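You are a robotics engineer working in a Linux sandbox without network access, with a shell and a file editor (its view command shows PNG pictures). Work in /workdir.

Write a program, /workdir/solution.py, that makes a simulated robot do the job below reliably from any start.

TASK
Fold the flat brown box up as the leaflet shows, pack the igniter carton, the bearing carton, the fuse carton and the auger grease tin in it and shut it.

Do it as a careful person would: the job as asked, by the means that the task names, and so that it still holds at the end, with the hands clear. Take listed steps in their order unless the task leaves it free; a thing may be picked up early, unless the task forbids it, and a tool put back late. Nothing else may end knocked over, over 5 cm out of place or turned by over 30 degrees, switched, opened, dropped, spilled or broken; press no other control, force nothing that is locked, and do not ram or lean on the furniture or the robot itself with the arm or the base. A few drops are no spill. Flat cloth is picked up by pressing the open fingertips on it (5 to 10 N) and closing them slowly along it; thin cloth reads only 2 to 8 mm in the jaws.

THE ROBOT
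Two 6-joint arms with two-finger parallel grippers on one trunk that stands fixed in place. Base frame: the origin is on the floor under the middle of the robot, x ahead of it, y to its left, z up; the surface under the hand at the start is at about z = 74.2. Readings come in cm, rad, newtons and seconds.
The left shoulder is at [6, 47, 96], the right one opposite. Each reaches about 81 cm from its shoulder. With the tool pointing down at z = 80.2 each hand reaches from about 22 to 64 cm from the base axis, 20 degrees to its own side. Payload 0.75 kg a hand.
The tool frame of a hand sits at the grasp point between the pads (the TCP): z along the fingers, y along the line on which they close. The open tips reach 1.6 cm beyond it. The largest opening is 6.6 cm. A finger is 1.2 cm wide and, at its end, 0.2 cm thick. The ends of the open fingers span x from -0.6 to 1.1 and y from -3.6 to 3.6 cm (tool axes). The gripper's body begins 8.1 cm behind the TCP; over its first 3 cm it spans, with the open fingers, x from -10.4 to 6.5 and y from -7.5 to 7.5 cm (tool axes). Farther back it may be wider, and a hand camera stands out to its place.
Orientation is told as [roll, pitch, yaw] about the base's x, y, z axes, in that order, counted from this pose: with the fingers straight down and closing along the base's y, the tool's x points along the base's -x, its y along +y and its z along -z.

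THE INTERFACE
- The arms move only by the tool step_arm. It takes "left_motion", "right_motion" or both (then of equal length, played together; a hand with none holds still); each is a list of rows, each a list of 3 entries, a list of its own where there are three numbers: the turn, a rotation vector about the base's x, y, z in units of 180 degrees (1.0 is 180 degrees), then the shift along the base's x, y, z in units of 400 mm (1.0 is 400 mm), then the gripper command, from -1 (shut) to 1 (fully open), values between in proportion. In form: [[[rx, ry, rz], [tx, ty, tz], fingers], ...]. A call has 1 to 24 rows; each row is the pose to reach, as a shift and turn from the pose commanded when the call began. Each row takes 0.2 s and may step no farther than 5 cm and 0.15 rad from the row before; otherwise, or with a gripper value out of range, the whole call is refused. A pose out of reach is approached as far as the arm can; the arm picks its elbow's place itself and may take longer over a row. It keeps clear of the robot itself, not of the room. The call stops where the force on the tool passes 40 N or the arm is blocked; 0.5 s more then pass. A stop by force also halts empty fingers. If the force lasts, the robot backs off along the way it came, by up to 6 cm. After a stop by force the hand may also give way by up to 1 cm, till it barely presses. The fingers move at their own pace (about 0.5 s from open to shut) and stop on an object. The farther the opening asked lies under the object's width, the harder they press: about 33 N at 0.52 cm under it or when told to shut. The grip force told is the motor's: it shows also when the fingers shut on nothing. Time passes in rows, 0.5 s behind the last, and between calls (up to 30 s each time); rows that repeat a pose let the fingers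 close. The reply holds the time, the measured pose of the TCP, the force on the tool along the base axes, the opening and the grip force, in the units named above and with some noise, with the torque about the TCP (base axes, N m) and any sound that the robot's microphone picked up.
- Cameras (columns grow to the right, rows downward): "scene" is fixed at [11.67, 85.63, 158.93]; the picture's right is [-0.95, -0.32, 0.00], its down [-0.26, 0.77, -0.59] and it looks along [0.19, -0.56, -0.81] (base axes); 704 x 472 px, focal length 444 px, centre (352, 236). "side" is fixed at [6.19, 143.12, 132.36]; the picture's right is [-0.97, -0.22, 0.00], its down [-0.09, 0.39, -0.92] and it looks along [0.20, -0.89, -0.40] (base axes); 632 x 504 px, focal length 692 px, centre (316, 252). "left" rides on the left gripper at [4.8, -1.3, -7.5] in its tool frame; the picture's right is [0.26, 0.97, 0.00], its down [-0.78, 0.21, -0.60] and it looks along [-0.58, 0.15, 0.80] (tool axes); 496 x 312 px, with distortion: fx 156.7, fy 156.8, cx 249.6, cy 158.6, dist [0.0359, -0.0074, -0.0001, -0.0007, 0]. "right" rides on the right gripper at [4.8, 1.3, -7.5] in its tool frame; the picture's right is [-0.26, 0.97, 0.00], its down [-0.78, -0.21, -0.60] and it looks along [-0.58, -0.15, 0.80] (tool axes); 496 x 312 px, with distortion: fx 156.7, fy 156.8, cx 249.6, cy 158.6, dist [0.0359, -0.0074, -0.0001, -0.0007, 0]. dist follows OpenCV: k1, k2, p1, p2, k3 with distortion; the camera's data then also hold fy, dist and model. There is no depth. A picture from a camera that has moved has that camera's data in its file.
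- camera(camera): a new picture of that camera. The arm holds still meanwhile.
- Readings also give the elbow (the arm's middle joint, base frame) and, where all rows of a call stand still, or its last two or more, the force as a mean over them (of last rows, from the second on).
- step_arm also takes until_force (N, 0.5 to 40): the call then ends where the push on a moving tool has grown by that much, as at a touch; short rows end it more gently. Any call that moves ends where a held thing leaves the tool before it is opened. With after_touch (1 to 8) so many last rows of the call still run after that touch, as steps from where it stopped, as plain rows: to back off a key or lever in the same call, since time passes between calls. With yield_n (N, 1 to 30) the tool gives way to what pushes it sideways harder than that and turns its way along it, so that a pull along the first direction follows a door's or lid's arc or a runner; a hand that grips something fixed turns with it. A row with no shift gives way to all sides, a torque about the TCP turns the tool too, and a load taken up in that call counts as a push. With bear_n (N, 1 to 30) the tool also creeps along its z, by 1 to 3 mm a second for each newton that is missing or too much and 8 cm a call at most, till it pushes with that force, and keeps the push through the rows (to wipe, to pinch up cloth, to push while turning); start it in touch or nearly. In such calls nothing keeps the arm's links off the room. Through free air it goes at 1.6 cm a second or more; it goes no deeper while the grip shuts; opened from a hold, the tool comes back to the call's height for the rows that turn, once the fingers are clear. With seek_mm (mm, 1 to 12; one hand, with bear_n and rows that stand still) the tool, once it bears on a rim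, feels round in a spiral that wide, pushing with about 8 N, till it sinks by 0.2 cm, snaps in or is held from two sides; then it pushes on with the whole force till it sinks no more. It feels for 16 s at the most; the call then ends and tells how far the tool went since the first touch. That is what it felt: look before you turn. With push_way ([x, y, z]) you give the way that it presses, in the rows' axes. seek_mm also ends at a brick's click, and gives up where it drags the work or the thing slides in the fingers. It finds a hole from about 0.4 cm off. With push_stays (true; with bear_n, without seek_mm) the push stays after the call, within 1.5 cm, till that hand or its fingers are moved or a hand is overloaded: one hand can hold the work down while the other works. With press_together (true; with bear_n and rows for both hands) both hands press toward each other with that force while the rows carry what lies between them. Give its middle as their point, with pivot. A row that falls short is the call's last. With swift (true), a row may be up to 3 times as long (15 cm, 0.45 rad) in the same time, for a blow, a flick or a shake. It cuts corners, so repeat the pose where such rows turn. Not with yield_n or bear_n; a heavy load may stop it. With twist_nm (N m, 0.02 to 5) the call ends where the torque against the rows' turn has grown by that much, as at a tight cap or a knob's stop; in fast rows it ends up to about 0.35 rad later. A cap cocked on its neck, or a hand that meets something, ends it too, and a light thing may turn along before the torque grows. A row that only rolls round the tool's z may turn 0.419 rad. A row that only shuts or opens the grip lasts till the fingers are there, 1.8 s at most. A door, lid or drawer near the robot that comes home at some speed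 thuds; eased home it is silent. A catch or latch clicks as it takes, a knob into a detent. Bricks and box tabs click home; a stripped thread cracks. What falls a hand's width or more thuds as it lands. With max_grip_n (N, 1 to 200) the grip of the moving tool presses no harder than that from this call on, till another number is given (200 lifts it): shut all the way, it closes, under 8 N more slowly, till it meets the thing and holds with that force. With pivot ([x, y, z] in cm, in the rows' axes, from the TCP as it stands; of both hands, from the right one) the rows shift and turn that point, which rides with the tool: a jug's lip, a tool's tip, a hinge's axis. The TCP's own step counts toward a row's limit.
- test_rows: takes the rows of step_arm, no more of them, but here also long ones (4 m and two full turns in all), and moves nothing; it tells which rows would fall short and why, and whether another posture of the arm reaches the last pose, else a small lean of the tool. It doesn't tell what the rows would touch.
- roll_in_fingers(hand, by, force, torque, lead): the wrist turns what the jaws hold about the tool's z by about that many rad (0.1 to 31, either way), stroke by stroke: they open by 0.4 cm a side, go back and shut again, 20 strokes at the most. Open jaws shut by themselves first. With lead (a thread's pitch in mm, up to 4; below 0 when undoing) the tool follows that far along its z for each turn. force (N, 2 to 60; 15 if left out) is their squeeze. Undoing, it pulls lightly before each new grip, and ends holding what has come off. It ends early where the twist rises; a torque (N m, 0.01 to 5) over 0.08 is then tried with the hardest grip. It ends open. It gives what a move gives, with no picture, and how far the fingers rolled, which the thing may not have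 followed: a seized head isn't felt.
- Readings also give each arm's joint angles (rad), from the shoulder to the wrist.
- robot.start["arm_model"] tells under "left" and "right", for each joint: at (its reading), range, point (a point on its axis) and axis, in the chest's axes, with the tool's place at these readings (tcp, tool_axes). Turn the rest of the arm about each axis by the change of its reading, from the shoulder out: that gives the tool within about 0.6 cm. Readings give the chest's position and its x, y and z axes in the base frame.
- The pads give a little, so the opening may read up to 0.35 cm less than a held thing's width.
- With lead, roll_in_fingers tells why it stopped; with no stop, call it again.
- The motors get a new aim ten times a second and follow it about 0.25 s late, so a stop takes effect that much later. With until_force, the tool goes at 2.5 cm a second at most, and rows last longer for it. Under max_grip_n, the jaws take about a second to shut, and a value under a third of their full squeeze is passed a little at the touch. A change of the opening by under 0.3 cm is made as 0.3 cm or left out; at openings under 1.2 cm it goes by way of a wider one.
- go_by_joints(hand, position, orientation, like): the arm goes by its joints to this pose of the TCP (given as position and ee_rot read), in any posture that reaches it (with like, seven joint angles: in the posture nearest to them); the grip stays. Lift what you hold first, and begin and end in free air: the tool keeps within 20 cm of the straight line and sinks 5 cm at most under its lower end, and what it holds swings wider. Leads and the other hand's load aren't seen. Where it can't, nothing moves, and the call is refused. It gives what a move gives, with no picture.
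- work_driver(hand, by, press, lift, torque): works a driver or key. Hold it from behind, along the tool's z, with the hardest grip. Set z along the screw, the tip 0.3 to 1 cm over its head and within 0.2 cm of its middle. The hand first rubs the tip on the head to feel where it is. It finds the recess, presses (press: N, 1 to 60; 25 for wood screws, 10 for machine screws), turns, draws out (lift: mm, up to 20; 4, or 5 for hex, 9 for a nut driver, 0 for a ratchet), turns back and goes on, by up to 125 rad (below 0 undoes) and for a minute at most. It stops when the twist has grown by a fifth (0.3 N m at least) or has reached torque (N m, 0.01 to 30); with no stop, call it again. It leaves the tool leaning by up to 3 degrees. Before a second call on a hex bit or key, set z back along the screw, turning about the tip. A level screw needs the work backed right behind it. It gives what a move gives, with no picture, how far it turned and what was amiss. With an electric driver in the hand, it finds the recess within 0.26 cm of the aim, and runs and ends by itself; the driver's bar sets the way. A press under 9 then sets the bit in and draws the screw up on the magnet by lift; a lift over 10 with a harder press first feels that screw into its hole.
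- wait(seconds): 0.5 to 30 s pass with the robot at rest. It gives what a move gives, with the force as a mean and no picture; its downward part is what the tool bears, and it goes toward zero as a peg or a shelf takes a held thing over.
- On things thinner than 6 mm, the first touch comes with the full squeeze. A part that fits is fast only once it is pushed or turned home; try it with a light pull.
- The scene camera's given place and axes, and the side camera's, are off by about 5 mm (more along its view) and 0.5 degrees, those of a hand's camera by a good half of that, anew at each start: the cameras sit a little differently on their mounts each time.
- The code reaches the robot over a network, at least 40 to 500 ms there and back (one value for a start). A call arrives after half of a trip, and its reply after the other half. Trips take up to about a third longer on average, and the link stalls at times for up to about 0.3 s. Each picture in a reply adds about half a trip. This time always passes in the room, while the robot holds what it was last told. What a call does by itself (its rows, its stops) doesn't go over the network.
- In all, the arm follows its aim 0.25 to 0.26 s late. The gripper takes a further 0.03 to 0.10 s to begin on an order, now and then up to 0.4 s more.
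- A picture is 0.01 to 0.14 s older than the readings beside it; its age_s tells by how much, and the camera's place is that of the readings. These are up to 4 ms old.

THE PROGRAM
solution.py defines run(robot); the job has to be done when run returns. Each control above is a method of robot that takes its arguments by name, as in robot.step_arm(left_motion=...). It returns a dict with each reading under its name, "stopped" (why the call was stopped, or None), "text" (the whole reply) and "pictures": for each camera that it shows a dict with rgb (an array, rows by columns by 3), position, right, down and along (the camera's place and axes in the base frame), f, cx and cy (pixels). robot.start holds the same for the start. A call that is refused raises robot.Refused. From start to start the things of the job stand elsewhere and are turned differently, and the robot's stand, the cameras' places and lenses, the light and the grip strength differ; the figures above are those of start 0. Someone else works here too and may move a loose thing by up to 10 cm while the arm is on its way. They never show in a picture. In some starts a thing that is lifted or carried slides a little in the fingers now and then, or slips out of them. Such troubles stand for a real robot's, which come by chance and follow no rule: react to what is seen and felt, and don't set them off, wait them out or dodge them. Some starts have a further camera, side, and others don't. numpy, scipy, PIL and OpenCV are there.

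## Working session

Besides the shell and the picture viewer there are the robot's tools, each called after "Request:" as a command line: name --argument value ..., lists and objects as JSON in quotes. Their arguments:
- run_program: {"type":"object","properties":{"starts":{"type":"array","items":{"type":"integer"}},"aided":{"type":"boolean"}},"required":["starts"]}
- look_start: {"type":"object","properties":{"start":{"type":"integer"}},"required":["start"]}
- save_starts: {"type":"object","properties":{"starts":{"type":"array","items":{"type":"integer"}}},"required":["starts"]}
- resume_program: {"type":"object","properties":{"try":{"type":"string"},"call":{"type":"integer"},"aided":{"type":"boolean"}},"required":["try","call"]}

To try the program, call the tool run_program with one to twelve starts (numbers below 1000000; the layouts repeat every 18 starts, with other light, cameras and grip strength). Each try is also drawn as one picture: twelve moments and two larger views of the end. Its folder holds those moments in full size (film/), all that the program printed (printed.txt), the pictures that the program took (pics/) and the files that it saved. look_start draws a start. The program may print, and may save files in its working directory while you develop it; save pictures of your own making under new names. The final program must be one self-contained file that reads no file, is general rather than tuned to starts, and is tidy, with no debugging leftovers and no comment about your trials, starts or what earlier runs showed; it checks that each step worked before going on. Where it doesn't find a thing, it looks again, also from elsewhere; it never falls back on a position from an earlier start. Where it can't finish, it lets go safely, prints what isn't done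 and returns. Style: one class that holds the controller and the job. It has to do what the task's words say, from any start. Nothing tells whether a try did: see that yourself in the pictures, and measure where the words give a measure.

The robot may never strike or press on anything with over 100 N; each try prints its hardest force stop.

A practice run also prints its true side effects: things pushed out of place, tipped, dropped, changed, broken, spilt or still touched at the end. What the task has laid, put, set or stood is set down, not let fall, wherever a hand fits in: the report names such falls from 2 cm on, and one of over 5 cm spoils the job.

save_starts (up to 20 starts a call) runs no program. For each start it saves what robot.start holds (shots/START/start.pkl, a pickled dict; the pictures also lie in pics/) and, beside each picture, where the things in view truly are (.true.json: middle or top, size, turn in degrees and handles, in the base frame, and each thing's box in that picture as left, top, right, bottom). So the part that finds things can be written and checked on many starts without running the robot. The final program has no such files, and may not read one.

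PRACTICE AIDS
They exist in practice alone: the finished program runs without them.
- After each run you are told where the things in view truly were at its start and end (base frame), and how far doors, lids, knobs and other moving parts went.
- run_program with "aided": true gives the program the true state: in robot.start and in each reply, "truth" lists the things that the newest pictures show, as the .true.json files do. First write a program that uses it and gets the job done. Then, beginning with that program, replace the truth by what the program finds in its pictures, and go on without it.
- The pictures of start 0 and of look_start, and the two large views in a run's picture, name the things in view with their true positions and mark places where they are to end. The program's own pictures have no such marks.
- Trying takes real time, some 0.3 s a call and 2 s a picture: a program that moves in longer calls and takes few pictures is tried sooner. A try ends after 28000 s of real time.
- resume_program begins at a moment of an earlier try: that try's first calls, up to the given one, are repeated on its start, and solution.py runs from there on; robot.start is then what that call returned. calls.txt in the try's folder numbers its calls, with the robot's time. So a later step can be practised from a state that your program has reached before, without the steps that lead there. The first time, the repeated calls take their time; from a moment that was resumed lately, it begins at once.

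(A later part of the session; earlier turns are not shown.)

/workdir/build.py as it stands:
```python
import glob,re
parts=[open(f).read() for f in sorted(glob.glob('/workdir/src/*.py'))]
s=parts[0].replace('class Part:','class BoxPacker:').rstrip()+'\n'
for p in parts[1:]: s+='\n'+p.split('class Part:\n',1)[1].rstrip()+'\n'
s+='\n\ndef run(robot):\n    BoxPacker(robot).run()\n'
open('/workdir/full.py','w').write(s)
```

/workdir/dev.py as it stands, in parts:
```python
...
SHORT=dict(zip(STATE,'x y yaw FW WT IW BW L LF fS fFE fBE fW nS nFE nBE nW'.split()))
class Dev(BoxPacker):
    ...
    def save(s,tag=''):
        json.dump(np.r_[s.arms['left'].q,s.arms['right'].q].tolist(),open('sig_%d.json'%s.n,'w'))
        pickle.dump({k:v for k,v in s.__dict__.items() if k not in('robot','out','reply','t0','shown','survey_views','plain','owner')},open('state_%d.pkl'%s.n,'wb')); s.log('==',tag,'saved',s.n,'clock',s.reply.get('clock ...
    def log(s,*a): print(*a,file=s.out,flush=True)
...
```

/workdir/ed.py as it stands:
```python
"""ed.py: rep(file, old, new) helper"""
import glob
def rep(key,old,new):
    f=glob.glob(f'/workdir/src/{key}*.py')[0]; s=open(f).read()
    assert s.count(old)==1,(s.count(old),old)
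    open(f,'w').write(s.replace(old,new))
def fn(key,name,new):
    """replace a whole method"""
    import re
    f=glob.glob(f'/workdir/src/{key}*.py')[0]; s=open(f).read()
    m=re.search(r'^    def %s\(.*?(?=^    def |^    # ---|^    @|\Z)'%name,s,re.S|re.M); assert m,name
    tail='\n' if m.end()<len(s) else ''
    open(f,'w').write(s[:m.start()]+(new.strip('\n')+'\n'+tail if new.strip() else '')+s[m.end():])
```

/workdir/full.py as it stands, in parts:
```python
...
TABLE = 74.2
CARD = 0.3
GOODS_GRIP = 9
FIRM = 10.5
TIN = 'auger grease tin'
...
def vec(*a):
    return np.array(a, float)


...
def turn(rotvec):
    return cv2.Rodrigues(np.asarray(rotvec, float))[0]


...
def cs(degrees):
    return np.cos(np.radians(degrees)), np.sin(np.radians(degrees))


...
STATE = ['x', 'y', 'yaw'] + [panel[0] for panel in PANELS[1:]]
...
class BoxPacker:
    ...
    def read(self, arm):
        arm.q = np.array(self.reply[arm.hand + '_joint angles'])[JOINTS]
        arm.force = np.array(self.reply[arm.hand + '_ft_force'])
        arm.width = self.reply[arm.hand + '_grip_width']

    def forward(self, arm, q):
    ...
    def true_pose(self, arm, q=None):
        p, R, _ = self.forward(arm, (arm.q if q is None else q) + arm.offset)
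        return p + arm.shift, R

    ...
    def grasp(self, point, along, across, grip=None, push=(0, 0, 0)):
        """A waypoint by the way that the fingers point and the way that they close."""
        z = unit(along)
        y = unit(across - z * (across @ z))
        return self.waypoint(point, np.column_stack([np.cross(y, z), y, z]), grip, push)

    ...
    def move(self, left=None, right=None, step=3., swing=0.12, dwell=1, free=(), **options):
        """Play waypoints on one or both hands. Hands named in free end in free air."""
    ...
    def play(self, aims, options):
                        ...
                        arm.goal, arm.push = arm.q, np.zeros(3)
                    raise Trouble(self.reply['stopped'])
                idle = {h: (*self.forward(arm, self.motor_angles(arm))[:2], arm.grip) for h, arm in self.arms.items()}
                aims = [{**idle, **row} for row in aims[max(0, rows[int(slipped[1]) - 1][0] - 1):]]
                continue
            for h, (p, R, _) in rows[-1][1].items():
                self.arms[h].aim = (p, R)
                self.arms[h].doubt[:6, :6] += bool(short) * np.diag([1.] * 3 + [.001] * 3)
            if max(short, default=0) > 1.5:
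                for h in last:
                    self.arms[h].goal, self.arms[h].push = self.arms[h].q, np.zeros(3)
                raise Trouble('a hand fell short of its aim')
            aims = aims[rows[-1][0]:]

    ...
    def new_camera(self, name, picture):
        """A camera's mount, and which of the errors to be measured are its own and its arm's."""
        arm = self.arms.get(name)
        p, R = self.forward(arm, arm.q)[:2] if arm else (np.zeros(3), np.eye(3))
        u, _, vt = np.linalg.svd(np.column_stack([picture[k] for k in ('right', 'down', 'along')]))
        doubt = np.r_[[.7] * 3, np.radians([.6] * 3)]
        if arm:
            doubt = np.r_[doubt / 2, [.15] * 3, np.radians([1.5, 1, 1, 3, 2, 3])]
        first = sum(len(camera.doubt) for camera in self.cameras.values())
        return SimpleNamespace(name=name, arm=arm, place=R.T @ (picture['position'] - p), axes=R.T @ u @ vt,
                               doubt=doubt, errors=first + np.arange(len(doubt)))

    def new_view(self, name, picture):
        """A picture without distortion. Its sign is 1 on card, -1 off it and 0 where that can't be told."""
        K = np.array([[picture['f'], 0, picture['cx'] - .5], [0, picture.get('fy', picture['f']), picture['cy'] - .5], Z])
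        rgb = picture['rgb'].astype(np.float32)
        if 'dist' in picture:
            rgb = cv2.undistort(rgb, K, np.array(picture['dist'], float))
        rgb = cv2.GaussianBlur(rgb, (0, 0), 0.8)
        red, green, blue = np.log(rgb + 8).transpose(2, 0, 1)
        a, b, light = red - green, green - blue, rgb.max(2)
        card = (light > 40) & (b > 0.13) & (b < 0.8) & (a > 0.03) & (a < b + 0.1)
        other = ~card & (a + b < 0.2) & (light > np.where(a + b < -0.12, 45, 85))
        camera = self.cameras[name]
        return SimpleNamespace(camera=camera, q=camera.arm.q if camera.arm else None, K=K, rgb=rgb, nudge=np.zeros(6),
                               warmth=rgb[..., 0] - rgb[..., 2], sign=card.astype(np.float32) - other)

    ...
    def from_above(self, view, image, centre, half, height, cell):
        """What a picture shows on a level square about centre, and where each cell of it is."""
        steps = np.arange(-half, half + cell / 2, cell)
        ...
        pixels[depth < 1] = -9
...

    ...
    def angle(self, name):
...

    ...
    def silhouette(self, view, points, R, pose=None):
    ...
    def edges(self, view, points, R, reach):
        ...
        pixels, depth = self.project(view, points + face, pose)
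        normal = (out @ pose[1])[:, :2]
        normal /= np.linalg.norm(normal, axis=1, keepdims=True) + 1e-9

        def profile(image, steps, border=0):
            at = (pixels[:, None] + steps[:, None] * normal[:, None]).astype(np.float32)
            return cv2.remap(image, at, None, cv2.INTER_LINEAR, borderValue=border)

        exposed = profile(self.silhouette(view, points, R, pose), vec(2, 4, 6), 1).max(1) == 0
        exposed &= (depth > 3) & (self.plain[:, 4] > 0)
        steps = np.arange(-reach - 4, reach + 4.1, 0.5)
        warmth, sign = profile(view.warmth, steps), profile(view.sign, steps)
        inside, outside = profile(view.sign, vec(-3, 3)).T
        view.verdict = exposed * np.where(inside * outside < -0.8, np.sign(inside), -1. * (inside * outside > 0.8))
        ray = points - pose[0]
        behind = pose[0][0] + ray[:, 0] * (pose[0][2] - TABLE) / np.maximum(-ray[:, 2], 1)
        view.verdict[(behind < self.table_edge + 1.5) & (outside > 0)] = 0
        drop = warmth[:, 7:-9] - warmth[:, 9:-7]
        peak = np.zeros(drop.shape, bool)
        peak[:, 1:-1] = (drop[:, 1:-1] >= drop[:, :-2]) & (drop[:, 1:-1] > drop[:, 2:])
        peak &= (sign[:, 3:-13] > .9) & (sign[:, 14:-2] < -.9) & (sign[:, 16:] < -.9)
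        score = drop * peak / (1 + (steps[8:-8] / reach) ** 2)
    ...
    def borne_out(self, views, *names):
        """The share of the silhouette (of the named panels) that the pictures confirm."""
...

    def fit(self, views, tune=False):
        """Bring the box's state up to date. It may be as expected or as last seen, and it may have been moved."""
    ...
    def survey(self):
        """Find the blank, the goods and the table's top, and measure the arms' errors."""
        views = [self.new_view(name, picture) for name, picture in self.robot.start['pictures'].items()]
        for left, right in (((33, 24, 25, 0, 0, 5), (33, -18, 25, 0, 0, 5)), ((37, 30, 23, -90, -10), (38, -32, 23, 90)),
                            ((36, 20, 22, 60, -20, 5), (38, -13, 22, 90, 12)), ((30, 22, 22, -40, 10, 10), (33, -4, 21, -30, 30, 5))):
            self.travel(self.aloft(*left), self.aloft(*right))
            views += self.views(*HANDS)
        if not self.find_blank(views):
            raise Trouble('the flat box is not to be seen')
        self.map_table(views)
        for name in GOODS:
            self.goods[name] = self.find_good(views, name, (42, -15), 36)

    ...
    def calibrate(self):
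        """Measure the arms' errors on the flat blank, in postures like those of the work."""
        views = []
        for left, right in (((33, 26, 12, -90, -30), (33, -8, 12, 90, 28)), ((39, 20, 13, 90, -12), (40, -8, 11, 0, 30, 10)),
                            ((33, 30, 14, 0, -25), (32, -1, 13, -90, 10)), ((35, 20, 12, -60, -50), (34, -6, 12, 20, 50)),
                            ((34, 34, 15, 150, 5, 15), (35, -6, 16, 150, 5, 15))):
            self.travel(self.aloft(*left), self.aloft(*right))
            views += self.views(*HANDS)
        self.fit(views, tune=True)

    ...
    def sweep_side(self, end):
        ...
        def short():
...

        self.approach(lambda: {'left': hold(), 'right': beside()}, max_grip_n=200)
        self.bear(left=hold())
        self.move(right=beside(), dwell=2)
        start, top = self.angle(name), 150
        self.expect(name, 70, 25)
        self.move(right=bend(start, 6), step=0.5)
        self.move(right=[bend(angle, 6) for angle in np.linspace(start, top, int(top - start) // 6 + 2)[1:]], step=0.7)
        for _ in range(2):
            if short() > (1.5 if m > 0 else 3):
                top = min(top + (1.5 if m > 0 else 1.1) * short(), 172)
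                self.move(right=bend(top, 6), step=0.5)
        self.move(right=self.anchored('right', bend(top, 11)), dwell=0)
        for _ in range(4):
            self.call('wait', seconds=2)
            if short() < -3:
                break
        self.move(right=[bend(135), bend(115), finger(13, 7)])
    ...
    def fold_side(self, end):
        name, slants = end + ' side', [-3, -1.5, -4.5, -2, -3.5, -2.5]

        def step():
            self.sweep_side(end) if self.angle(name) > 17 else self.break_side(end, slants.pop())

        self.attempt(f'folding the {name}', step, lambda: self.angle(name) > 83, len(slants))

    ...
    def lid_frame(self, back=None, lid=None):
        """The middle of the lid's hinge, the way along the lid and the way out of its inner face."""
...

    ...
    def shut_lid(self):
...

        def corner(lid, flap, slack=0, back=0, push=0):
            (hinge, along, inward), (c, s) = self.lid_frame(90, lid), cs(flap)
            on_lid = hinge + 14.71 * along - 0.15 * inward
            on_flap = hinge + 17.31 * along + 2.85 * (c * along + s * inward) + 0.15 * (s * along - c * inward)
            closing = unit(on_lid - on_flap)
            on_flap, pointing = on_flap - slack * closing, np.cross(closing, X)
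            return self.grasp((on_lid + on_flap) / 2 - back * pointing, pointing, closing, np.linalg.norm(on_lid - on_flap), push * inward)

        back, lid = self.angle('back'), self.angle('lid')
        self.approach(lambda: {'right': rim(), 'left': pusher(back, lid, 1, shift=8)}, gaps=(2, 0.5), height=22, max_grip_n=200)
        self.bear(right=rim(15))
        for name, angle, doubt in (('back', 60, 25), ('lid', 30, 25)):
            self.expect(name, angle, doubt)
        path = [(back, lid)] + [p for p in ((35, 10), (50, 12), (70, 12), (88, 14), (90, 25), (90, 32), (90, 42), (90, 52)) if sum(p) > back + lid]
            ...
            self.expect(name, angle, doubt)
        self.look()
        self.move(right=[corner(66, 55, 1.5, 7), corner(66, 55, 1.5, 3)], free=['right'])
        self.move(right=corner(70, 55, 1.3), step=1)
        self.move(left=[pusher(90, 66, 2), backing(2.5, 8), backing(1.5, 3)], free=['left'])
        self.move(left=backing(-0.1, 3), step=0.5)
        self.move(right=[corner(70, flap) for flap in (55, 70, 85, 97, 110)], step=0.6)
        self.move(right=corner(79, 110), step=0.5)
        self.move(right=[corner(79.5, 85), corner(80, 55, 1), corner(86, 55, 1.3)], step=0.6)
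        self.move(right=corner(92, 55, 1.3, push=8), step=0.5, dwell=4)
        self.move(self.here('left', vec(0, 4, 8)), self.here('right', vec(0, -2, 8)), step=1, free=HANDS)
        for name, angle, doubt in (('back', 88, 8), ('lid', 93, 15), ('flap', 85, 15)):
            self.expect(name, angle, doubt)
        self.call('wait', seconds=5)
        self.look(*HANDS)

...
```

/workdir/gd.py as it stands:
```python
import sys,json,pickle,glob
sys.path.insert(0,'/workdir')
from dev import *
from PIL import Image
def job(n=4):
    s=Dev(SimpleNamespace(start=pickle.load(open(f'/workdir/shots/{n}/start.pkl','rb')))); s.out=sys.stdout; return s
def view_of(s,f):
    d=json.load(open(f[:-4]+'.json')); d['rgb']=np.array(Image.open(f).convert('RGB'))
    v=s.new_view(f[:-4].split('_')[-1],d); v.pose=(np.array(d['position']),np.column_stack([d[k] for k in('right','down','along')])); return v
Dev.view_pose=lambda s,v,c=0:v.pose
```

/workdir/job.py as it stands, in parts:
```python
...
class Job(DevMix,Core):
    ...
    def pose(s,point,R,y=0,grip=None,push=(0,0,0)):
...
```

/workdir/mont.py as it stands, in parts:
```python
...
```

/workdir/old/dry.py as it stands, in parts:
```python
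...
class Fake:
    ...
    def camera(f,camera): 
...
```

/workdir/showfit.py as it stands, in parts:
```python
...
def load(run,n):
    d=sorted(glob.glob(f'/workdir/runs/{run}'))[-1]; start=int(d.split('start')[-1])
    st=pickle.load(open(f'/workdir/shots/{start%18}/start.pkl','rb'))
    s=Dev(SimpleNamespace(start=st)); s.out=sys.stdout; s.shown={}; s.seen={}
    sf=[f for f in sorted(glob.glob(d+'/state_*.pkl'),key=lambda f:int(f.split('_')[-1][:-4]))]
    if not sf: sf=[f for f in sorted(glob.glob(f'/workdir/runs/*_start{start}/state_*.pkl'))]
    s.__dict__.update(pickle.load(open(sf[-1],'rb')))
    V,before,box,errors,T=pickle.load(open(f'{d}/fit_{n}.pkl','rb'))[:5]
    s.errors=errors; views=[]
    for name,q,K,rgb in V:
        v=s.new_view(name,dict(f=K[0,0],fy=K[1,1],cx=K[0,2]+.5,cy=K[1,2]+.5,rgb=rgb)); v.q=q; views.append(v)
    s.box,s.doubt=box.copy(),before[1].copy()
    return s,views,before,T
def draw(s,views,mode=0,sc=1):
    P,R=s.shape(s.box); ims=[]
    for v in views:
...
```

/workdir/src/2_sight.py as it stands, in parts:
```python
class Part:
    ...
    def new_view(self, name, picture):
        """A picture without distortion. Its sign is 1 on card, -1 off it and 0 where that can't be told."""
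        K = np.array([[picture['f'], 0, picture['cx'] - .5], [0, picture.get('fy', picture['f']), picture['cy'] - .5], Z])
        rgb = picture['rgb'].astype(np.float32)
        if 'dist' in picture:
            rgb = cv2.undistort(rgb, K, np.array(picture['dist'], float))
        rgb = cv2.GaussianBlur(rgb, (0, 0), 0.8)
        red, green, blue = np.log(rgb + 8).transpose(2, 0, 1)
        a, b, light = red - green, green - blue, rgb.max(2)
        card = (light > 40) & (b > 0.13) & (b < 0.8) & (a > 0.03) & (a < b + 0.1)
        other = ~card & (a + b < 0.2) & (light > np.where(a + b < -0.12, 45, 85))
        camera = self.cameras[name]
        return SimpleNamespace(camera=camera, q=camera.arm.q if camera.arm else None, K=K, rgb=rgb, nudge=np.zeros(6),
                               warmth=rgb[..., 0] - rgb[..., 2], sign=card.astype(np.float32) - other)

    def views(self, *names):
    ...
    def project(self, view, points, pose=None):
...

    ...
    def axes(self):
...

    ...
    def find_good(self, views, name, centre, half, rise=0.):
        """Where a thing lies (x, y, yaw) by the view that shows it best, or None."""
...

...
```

```bash
cd /workdir && cp full.py old_full.py && cat > e1.py <<'EOF'
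from ed import *
rep('0',"CARD = 0.3\n","CARD = 0.3\nTABLE_TONE = np.array([-0.14, 0, 0.13])\n")
rep('2',"doubt=doubt, errors=first + np.arange(len(doubt)))","""doubt=doubt, errors=first + np.arange(len(doubt)), gains=np.ones(3))

    def balance(self, name, picture):
        \"\"\"Take a camera's colour cast out, by the blue of the table.\"\"\"
        view = self.new_view(name, picture)
        rgb = self.from_above(view, view.rgb, (45, 8), 24, 0, 0.5)[0]
        tones = np.log(rgb[rgb.max(2) > 70] + 8)
        if len(tones) > 300:
            warmth = tones[:, 0] - tones[:, 2]
            table = np.median((tones - tones[:, 1:2])[warmth < np.percentile(warmth, 4) + 0.12], 0)
            view.camera.gains = np.exp(np.clip(TABLE_TONE - table, -0.1, 0.1))""")
rep('2',"        rgb = picture['rgb'].astype(np.float32)\n","        camera = self.cameras[name]\n        rgb = (picture['rgb'] * camera.gains).astype(np.float32)\n")
rep('2',"        camera = self.cameras[name]\n        return SimpleNamespace(camera=camera, q=","        return SimpleNamespace(camera=camera, q=")
rep('2',"""        exposed = profile(self.silhouette(view, points, R, pose), vec(2, 4, 6), 1).max(1) == 0
""","""        covered = profile(self.silhouette(view, points, R, pose), vec(-4, 2, 4, 6), 1)
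        exposed = covered[:, 1:].max(1) == 0
""")
rep('2',"view.verdict = exposed * np.where(","view.verdict = exposed * covered[:, 0] * np.where(")
rep('3',"""        views = [self.new_view(name, picture) for name, picture in self.robot.start['pictures'].items()]
""","""        views = []
        for name, picture in self.robot.start['pictures'].items():
            self.balance(name, picture)
            views.append(self.new_view(name, picture))
""")
# shutting
rep('6',"""            on_flap, pointing = on_flap - slack * closing, np.cross(closing, X)
            return self.grasp((on_lid + on_flap) / 2 - back * pointing, pointing, closing, np.linalg.norm(on_lid - on_flap), push * inward)
""","""            on_flap, pointing = on_flap - slack * closing, np.cross(closing, X)
            return self.grasp((on_lid + on_flap) / 2 - back * pointing, pointing, closing, np.linalg.norm(on_lid - on_flap))

        def on_top(lid, slope, width=3.4, push=0):
            (hinge, along, inward), (c, s) = self.lid_frame(90, lid), cs(slope)
            closing = -c * along - s * inward
            return self.grasp(hinge + 14.71 * along - 0.15 * inward - width / 2 * closing, np.cross(closing, X), closing, width, push * inward)
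""")
rep('6',"def corner(lid, flap, slack=0, back=0, push=0):","def corner(lid, flap, slack=0, back=0):")
rep('6',"""        self.move(right=[corner(79.5, 85), corner(80, 55, 1), corner(86, 55, 1.3)], step=0.6)
        self.move(right=corner(92, 55, 1.3, push=8), step=0.5, dwell=4)
""","""        self.move(right=[on_top(80, 45), on_top(82, 30), on_top(84, 12), on_top(85, 3, 1.5)], step=0.6)
        self.move(right=on_top(92, 0, 1.5, 8), step=0.5, dwell=4)
""")
# sides
rep('4',"        for _ in range(2):\n            if short()","        for _ in range(2 if m > 0 else 1):\n            if short()")
rep('4',"        name, slants = end + ' side', [-3, -1.5, -4.5, -2, -3.5, -2.5]\n","        name, slants, self.overbend = end + ' side', [-3, -1.5, -4.5, -2, -3.5, -2.5], 147\n")
rep('4',"lambda: self.angle(name) > 83, len(slants))","lambda: self.angle(name) > 82, len(slants))")
rep('1',"if max(short, default=0) > 1.5:","if max(short, default=0) > 1.5 + max(np.linalg.norm(self.arms[h].push) for h in last) / 10:")
EOF
python3 e1.py && python3 build.py && cat > ev.py <<'EOF'
"""ev.py pattern step: refit saved fits with the present code; compare with what the run got"""
import multiprocessing as mp
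from showfit import *
import gd; del Dev.view_pose
def one(d):
    cv2.setNumThreads(1); run=d.split('/')[1]; ns=sorted(int(f.split('_')[-1][:-4]) for f in glob.glob(d+'/fit_*.pkl')); out=[]; gains={}
    s=gd.job()
    for f in sorted(glob.glob(d+'/pics/000_*.png')):
        name=f[:-4].split('_')[-1]; j=json.load(open(f[:-4]+'.json')); j['rgb']=np.array(Image.open(f).convert('RGB'))
        s.view_pose=lambda v,c=0:(np.array(j['position']),np.column_stack([j[k] for k in('right','down','along')]))
        s.balance(name,j); gains[name]=s.cameras[name].gains
    onv=Dev.new_view
    def nv(s,name,p):
        s.cameras[name].gains=gains[name] if run<'074' else np.ones(3); return BoxPacker.new_view(s,name,p)
    Dev.new_view=nv
    bad=[int(l.split()[0][1:]) for l in open(d+'/log.txt') if ' BAD' in l]
    for i,n in enumerate(ns):
        if i<3 or (i%STEP and n not in bad and n!=614): continue
        s,views,before,T=load(run,n); old=s.box.copy(); s.last_seen=pickle.load(open(f'{d}/fit_{ns[i-1]}.pkl','rb'))[2]
        s.box,s.doubt=before[0].copy(),before[1].copy(); ok=BoxPacker.fit(s,views)
        out.append((run,n,n not in bad,ok,s.borne_out(views),old-T,s.box-T,before[1]>0))
    return out
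STEP=int(sys.argv[2])
if __name__=='__main__':
    R=sum(mp.Pool(2).map(one,sorted(glob.glob('runs/'+sys.argv[1])),1),[]); pickle.dump(R,open('ev.pkl','wb'))
    print(len(R),'ok old',sum(r[2] for r in R),'new',sum(r[3] for r in R),'q',np.percentile([r[4] for r in R],[1,5,25,50]))
    for k in(5,6): E=np.array([np.abs(r[k])*r[7] for r in R]); print('mean',E.mean(0),'\n  n>8',(E>8).sum(0))
    for r in R:
        d=np.abs(r[6])-np.abs(r[5])
        if not r[3] or not r[2] or np.any(np.abs(d)>np.r_[.4,.4,1.5,[6]*14]): print(r[0],r[1],r[2],r[3],round(r[4],2),*[f'{SHORT[STATE[i]]}:{r[5][i]:.1f}>{r[6][i]:.1f}' for i in np.flatnonzero(np.abs(d)>np.r_[.4,.4,1.5,[6]*14])])
EOF
time python3 ev.py '073_*' 3
```

```text
184 ok old 174 new 180 q [0.63 0.81 0.93 0.97]
mean [0.32 0.17 0.34 0.06 0.2  0.11 0.63 0.78 0.82 0.6  0.17 0.49 0.36 0.22 0.1  0.62 0.44] 
  n>8 [0 0 0 0 1 1 0 0 3 0 0 0 0 0 0 0 1]
mean [0.32 0.17 0.34 0.06 0.2  0.12 0.65 0.81 0.73 0.6  0.18 0.46 0.35 0.2  0.1  0.58 0.35] 
  n>8 [0 0 0 0 1 1 0 0 2 0 0 0 0 0 0 0 0]
073_start11 463 False True 0.92
073_start11 474 False True 0.92
073_start11 478 False True 0.92
073_start11 482 False True 0.92
073_start11 519 False True 0.96
073_start11 599 False True 0.9
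073_start11 614 True True 0.95 LF:-22.1>-2.8
073_start12 511 False False 0.63
073_start12 555 False False 0.66
073_start12 808 False False 0.61
073_start5 570 True True 0.99 nW:-22.0>-3.9
073_start6 441 False False 0.61
real	0m58.483s
user	1m55.041s
sys	0m0.510s
```

```bash
cd /workdir && cat >> showfit.py <<'EOF'
EOF
python3 - <<'EOF'
from showfit import *
A=[]
for run,n in(('073_start12',555),('073_start6',441)):
    s,views,before,T=load(run,n) if 0 else (None,)*4
EOF
sed -i "s/^    s.errors=errors; views=\[\]/    s.errors=errors; views=[]\n    for c in s.cameras.values(): c.gains=np.ones(3)/" showfit.py; python3 showfit.py 073_start12 555 rm; cp pics/a.png pics/b.png; python3 showfit.py 073_start6 441 rm; python3 -c "
from PIL import Image; import numpy as np
a,b=[np.array(Image.open(f'pics/{x}.png')) for x in 'ba']
f=lambda a:np.hstack([a[:312],a[312:624,:496]])
Image.fromarray(np.vstack([f(a),f(b)])).save('pics/a.png')"
```

```text
False
[37.5   2.02 13.28 90.   82.   98.   35.61 10.02  0.29 90.   90.   85.   63.76 90.   90.   85.    0.  ] 
 [38.    2.2  12.05 89.5  80.5  98.5  36.2   8.9   1.3  90.2  89.6  88.   62.9  90.8  89.6  88.2   0.2 ] 0.5178571428571429
False
[37.57  1.5  11.41 90.   82.   98.   35.79 11.09 -0.64 90.   90.   85.   58.45 90.   90.   85.    0.  ] 
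 [37.3  1.3 10.7 89.4 88.  91.1 37.7  8.9 -1.4 90.  89.6 87.6 57.8 90.5 89.6 89.   0.1] 0.6907630522088354
```

View /workdir/pics/a.png

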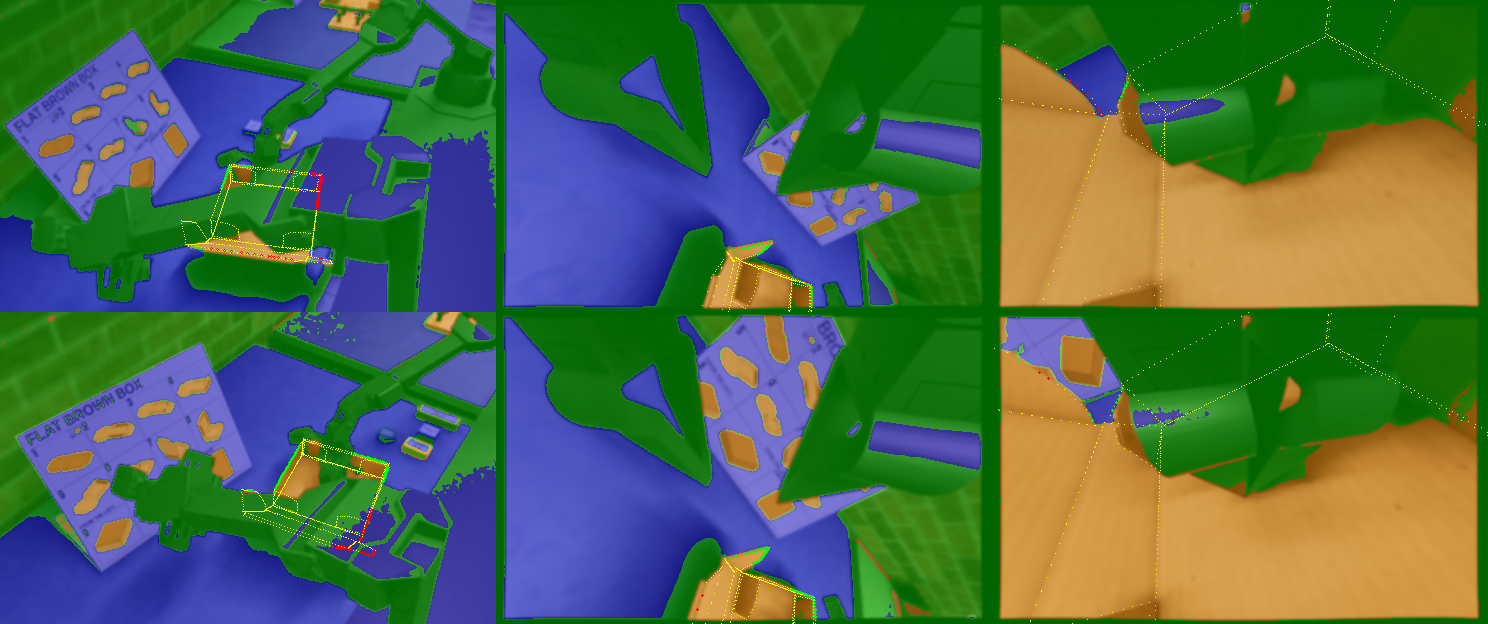

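```bash
cd /workdir && cat > e1.py <<'EOF'
from ed import *
rep('1',"        arm.width = self.reply[arm.hand + '_grip_width']\n","        arm.width, arm.elbow = self.reply[arm.hand + '_grip_width'], np.array(self.reply[arm.hand + '_elbow'])\n")
rep('2',"""        return SimpleNamespace(camera=camera, q=camera.arm.q if camera.arm else None, K=K, rgb=rgb, nudge=np.zeros(6),
                               warmth=rgb[..., 0] - rgb[..., 2], sign=card.astype(np.float32) - other)
""","""        view = SimpleNamespace(camera=camera, q=camera.arm.q if camera.arm else None, K=K, rgb=rgb, nudge=np.zeros(6),
                               warmth=rgb[..., 0] - rgb[..., 2], sign=card.astype(np.float32) - other)
        for arm in () if camera.arm else self.arms.values():
            p, R = self.true_pose(arm)
            joints = [arm.points[1], arm.elbow, p - 20 * R[:, 2], p - 13 * R[:, 2]]
            links = np.vstack([np.linspace(a, b, 15) for a, b in zip(joints, joints[1:])])
            for pixel, depth in zip(*self.project(view, links)):
                if depth > 15:
                    cv2.circle(view.sign, pixel.astype(int).tolist(), int(5 * K[0, 0] / depth), 0, -1)
        return view
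""")
EOF
python3 e1.py && python3 build.py && python3 - <<'EOF'
s=open('showfit.py').read()
s=s.replace("    for name,q,K,rgb in V:\n","""    for name,q,K,rgb in V:
        if q is not None:
            a=s.arms[name]; a.q=q; a.elbow=a.points[2]
            for j in (1,0): a.elbow=a.points[j]+turn(a.axes[j]*(q[j]-a.zero[j]))@(a.elbow-a.points[j])
    for name,q,K,rgb in V:
""")
open('showfit.py','w').write(s)
EOF
python3 showfit.py 073_start12 555 rm; cp pics/a.png pics/b.png; python3 showfit.py 073_start6 441 rm; cp pics/a.png pics/c.png;  python3 showfit.py 073_start12 808 rm; python3 -c "
from PIL import Image; import numpy as np
Image.fromarray(np.hstack([np.array(Image.open(f'pics/{x}.png'))[:312,:496] for x in 'bca'])).save('pics/a.png')"; python3 ev.py '07[13]_*' 3
```

```text
True
[37.65  2.2  13.7  90.   82.   98.   35.79  9.98  0.29 90.   90.   85.   64.22 90.   90.   85.    0.  ] 
 [38.    2.2  12.05 89.5  80.5  98.5  36.2   8.9   1.3  90.2  89.6  88.   62.9  90.8  89.6  88.2   0.2 ] 0.9552238805970149
True
[37.5   1.4  11.24 90.   82.   98.   35.37 11.3  -0.64 90.   90.   85.   57.83 90.   90.   85.    0.  ] 
 [37.3  1.3 10.7 89.4 88.  91.1 37.7  8.9 -1.4 90.  89.6 87.6 57.8 90.5 89.6 89.   0.1] 0.9402985074626866
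False
[33.85 -4.32 -3.45 90.   82.   98.   25.83 10.59 58.35 90.   90.   85.   95.78 90.   90.   85.   98.22] 
 [34.3 -4.2 -4.  89.5 80.5 98.5 27.4  8.  58.8 90.1 89.6 87.8 96.9 90.8 89.6 87.9 97.1] 0.4594594594594595
260 ok old 250 new 259 q [0.77 0.86 0.93 0.97]
mean [0.34 0.19 0.32 0.05 0.16 0.1  0.61 0.78 0.67 0.62 0.19 0.53 0.31 0.2  0.12 3.52 0.41] 
  n>8 [ 0  0  0  0  1  1  0  0  3  0  0  0  0  0  0 12  1]
mean [0.34 0.2  0.33 0.05 0.15 0.1  0.62 0.77 0.59 0.58 0.19 0.5  0.32 0.2  0.11 3.52 0.35] 
  n>8 [ 0  0  0  0  1  1  0  0  3  0  0  0  0  0  0 12  0]
071_start0 674 True True 1.0 LF:-0.1>-8.9
073_start11 463 False True 0.92
073_start11 474 False True 0.88
073_start11 478 False True 0.92
073_start11 482 False True 0.92
073_start11 519 False True 0.95
073_start11 599 False True 0.89
073_start11 614 True True 0.96 LF:-22.1>-1.3
073_start12 511 False True 0.95 y:-0.5>0.0
073_start12 555 False True 0.96
073_start12 808 False False 0.48
073_start5 570 True True 0.98 nW:-22.0>-3.9
073_start6 441 False True 0.94
```

View /workdir/pics/a.png

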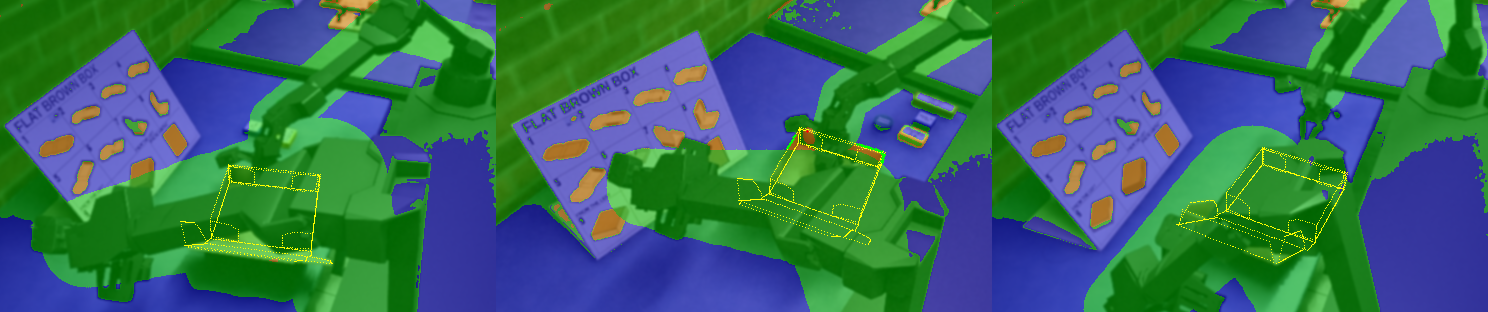

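```bash
cd /workdir && sed -i 's/int(5 \* K\[0, 0\] \/ depth)/int(4.2 * K[0, 0] \/ depth)/' src/2_sight.py && python3 build.py; grep "saved" runs/073_start12/log.txt | tail -4; python3 tx.py 073_start12 686 730 r | cut -c1-60 | paste - - ; python3 - <<'EOF'
import pickle,glob
for f in sorted(glob.glob('/workdir/runs/073_start12/state_*.pkl'),key=lambda f:int(f.split('_')[-1][:-4]))[-3:]:
    import sys; sys.path.insert(0,'/workdir'); import dev
    s=pickle.load(open(f,'rb')); print(f[-8:],s['goods'])
EOF
ls runs/073_start12/pics | grep "7[0-4].*right.png" | tr '\n' ' '
```

```text
== lid_up saved 469 clock None real 983
== wings saved 662 clock None real 1408
== pack saved 804 clock None real 1636
== shut saved 837 clock None real 1728
687 play R -2.4 -27.8 23.8 F3,2,0 w6.56 x=34.3 y=-4.2 yaw=-4	689 play R 6.1 -29.3 24.4 F-3,-1,-2 w6.56 
691 play R 8.9 -11.0 24.3 F-4,-5,-2 w6.56 	693 play R -3.0 -19.1 6.8 F3,3,-1 w6.56 
695 play R -2.7 -19.8 24.0 F1,0,-2 w6.56 	697 play R -2.3 -27.9 23.8 F4,2,0 w6.56 
699 play R 6.0 -29.4 24.2 F-3,-1,0 w6.56 	701 play R 8.8 -11.2 24.1 F-5,-5,-3 w6.56 
703 play R -2.8 -19.1 10.3 F4,2,-1 w6.56 	705 play R -2.8 -19.1 10.3 F3,3,-1 w6.56 
706 play R -2.7 -19.1 10.6 F0,0,-3 w6.56 	707 play R -2.7 -19.0 10.7 F1,1,-2 w6.56 
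708 play R -2.7 -19.9 18.6 F1,1,-2 w6.56 	709 play R -0.3 -12.0 22.2 F-1,-2,-1 w6.56 
714 play R -2.6 -19.7 24.3 F-2,-3,-1 w6.56 	716 play R -2.5 -27.7 23.7 F3,2,-1 w6.56 
718 play R 6.2 -29.2 24.3 F-3,-1,0 w6.56 	720 play R 8.9 -10.9 24.1 F-5,-4,-3 w6.56 
722 play R -3.0 -19.0 8.9 F3,4,-2 w6.56 	724 play R -3.6 -18.5 3.4 F0,0,2 w5.37 
725 play R -3.6 -18.6 0.7 F0,0,1 w5.37 	726 play R -3.4 -18.2 0.7 F-2,-1,2 w3.15 
727 play R -2.8 4.5 5.9 F-2,-5,0 w3.15 	
_662.pkl {'igniter carton': array([ 30.04, -23.06, 180.  ]), 'bearing carton': array([ 52.56, -25.08,  90.  ]), 'fuse carton': array([ 43.66, -24.32,  90.  ]), 'auger grease tin': array([ 49.08, -38.64,  90.  ])}
_804.pkl {'igniter carton': array([31.54,  0.22,  0.  ]), 'bearing carton': array([40.12, -1.4 , 90.  ]), 'fuse carton': array([ 30.16,  -7.22, 180.  ]), 'auger grease tin': array([37.78, -7.46, 90.  ])}
_837.pkl {'igniter carton': array([31.54,  0.22,  0.  ]), 'bearing carton': array([40.12, -1.4 , 90.  ]), 'fuse carton': array([ 30.16,  -7.22, 180.  ]), 'auger grease tin': array([37.78, -7.46, 90.  ])}
071_right.png 471_right.png 670_right.png 701_right.png 703_right.png 705_right.png 707_right.png 709_right.png 711_right.png 713_right.png 715_right.png 717_right.png 719_right.png 721_right.png 724_right.png 726_right.png 728_right.png 730_right.png 732_right.png 734_right.png 736_right.png 738_right.png 745_right.png 749_right.png 770_right.png 772_right.png 774_right.png 
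```

```bash
cd /workdir && P=runs/073_start12/pics; python3 mont.py 4 0.62 $P/701_right.png $P/703_right.png $P/705_right.png $P/707_right.png $P/709_right.png $P/711_right.png $P/713_right.png $P/715_right.png $P/728_right.png $P/730_right.png $P/736_right.png $P/738_right.png; python3 - <<'EOF'
from gd import *
s=job()
for n in (701,703,705,707,709,711,713,715,717,719,721,728,730,732,734,736,738):
    v=view_of(s,f'runs/073_start12/pics/{n}_right.png'); print(n,v.pose[0].round(),s.find_good([v],'igniter carton',(42,-12),38),end=' | ')
EOF
```

```text
(1228, 579)
701 [ 28. -31. 109.] None | 703 [ 36. -38. 108.] None | 705 [ 41. -19. 108.] [ 28.18 -22.1  180.  ] | 707 [ 25. -22.  93.] None | 709 [ 29. -27. 108.] None | 711 [ 28. -31. 109.] None | 713 [ 36. -38. 108.] None | 715 [ 41. -19. 108.] [ 28.18 -22.1  180.  ] | 717 [ 25. -22.  96.] None | 719 [ 29. -27. 108.] None | 721 [ 28. -31. 109.] None | 728 [ 25. -22.  91.] None | 730 [ 29. -27. 108.] None | 732 [ 28. -31. 109.] None | 734 [ 36. -38. 108.] None | 736 [ 41. -19. 108.] [ 28.18 -22.1  180.  ] | 738 [ 25. -22.  94.] None | 
```

View /workdir/pics/a.png

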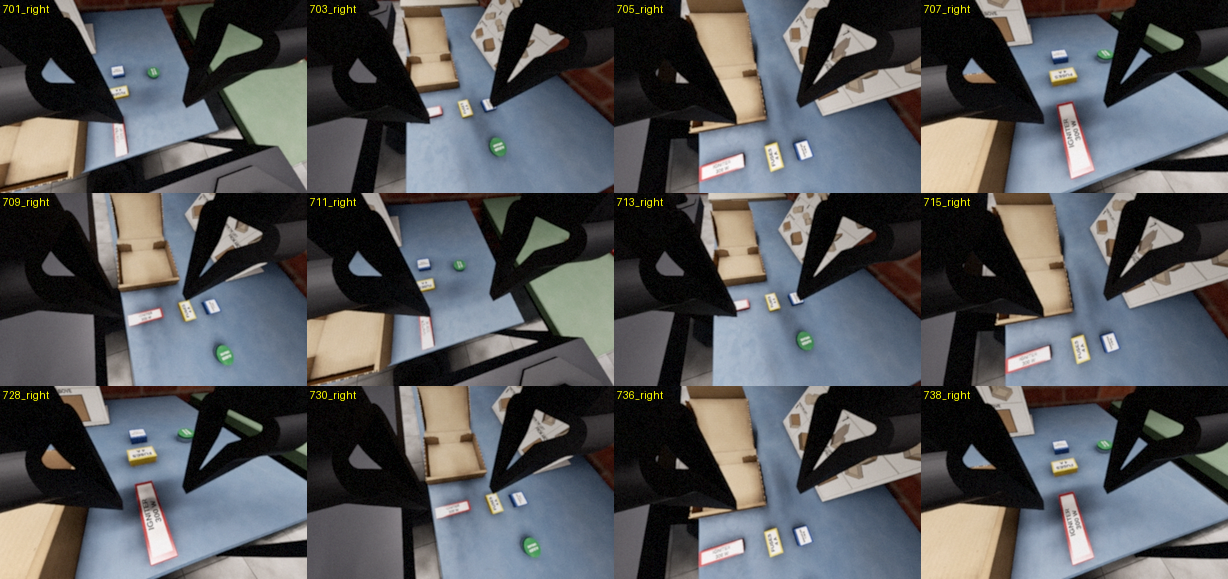

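```bash
cd /workdir && python3 - <<'EOF'
from gd import *
s=job(); rows=[]
for n in (707,709,728,711):
    v=view_of(s,f'runs/073_start12/pics/{n}_right.png'); rgb,_=s.from_above(v,v.rgb,(28.5,-22),8.4,2.2,.12); rgb=rgb[35:106]
    r,g,b=rgb.transpose(2,0,1)+8
    G=lambda x:np.dstack([np.clip(x,0,255)]*3)
    rows.append(np.hstack([rgb,G(rgb.min(2)),G(128+400*np.log(r/g)),G(128+3*(r-g))]))
Image.fromarray(np.vstack(rows).astype('u1')).resize((564*2,284*2)).save('pics/a.png')
EOF
```

```text
(no output)
```

View /workdir/pics/a.png

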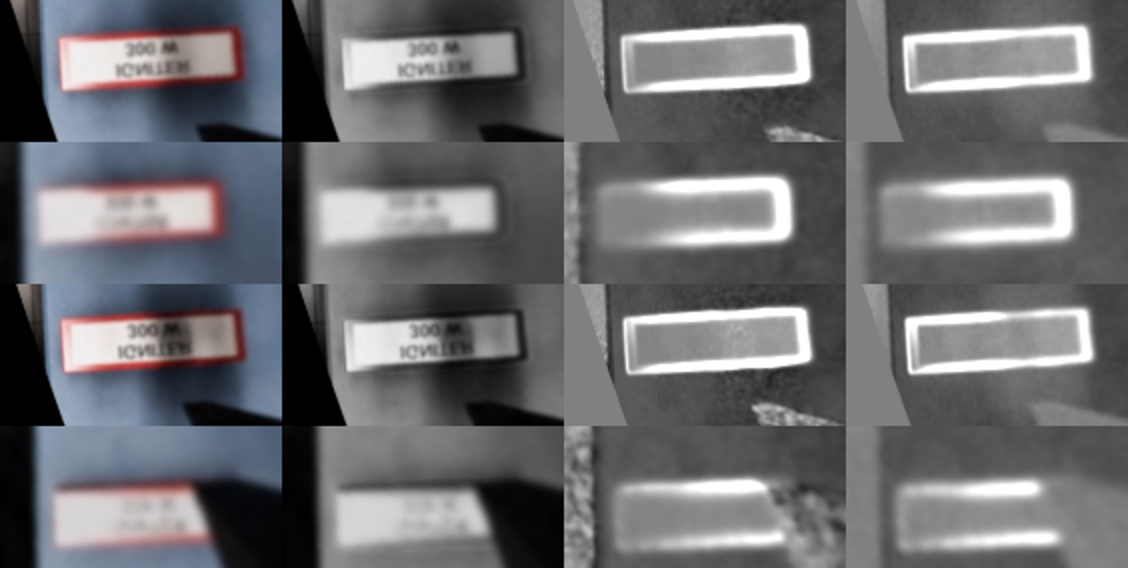

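```bash
cd /workdir && python3 - <<'EOF'
from gd import *
s=job(); name='igniter carton'
for n in (707,728,709):
    v=view_of(s,f'runs/073_start12/pics/{n}_right.png')
    height, size, cell = GOODS[name][2], GOODS[name][3:], 0.12
    rgb, places = s.from_above(v, v.rgb, (28.5,-22), 9, height, cell); red, green, blue = rgb.transpose(2, 0, 1) + 8
    image = cv2.morphologyEx(rgb.min(2), cv2.MORPH_CLOSE, np.ones((5, 5)))
    for tag,mask in [(l,image>l) for l in range(90,250,10)]+[(round(l,2),(red/green<l)&(green>30)) for l in np.geomspace(1.1,1.55,6)]:
        for contour in cv2.findContours(mask.astype(np.uint8), cv2.RETR_LIST, cv2.CHAIN_APPROX_NONE)[0]:
            middle, sides, yaw = cv2.minAreaRect(contour); full = cv2.contourArea(contour) / max(1,np.prod(sides))
            misfit = np.abs(np.sort(sides)[::-1] * cell - size).sum() + 4 * abs(full - .95)
            if misfit>2: continue
            rings = (np.round(middle + (contour[:, 0] - middle) * k).astype(int).clip(0, len(rgb) - 1) for k in (1.12, 0.8))
            print(n,tag,np.sort(sides)*cell,round(full,2),round(misfit,2),*(np.median(rgb[ring[:, 1], ring[:, 0]], 0).round() for ring in rings))
EOF
```

```text
707 1.1 [2.49 9.97] 0.79 0.89 [179. 159. 166.] [179. 170. 165.]
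728 1.1 [2.48 9.95] 0.76 1.03 [149. 144. 148.] [151. 143. 137.]
728 1.18 [ 2.72 10.19] 0.8 0.81 [145. 132. 135.] [164. 156. 152.]
709 190 [ 2.88 10.08] 0.57 1.78 [198. 186. 187.] [219. 209. 209.]
```

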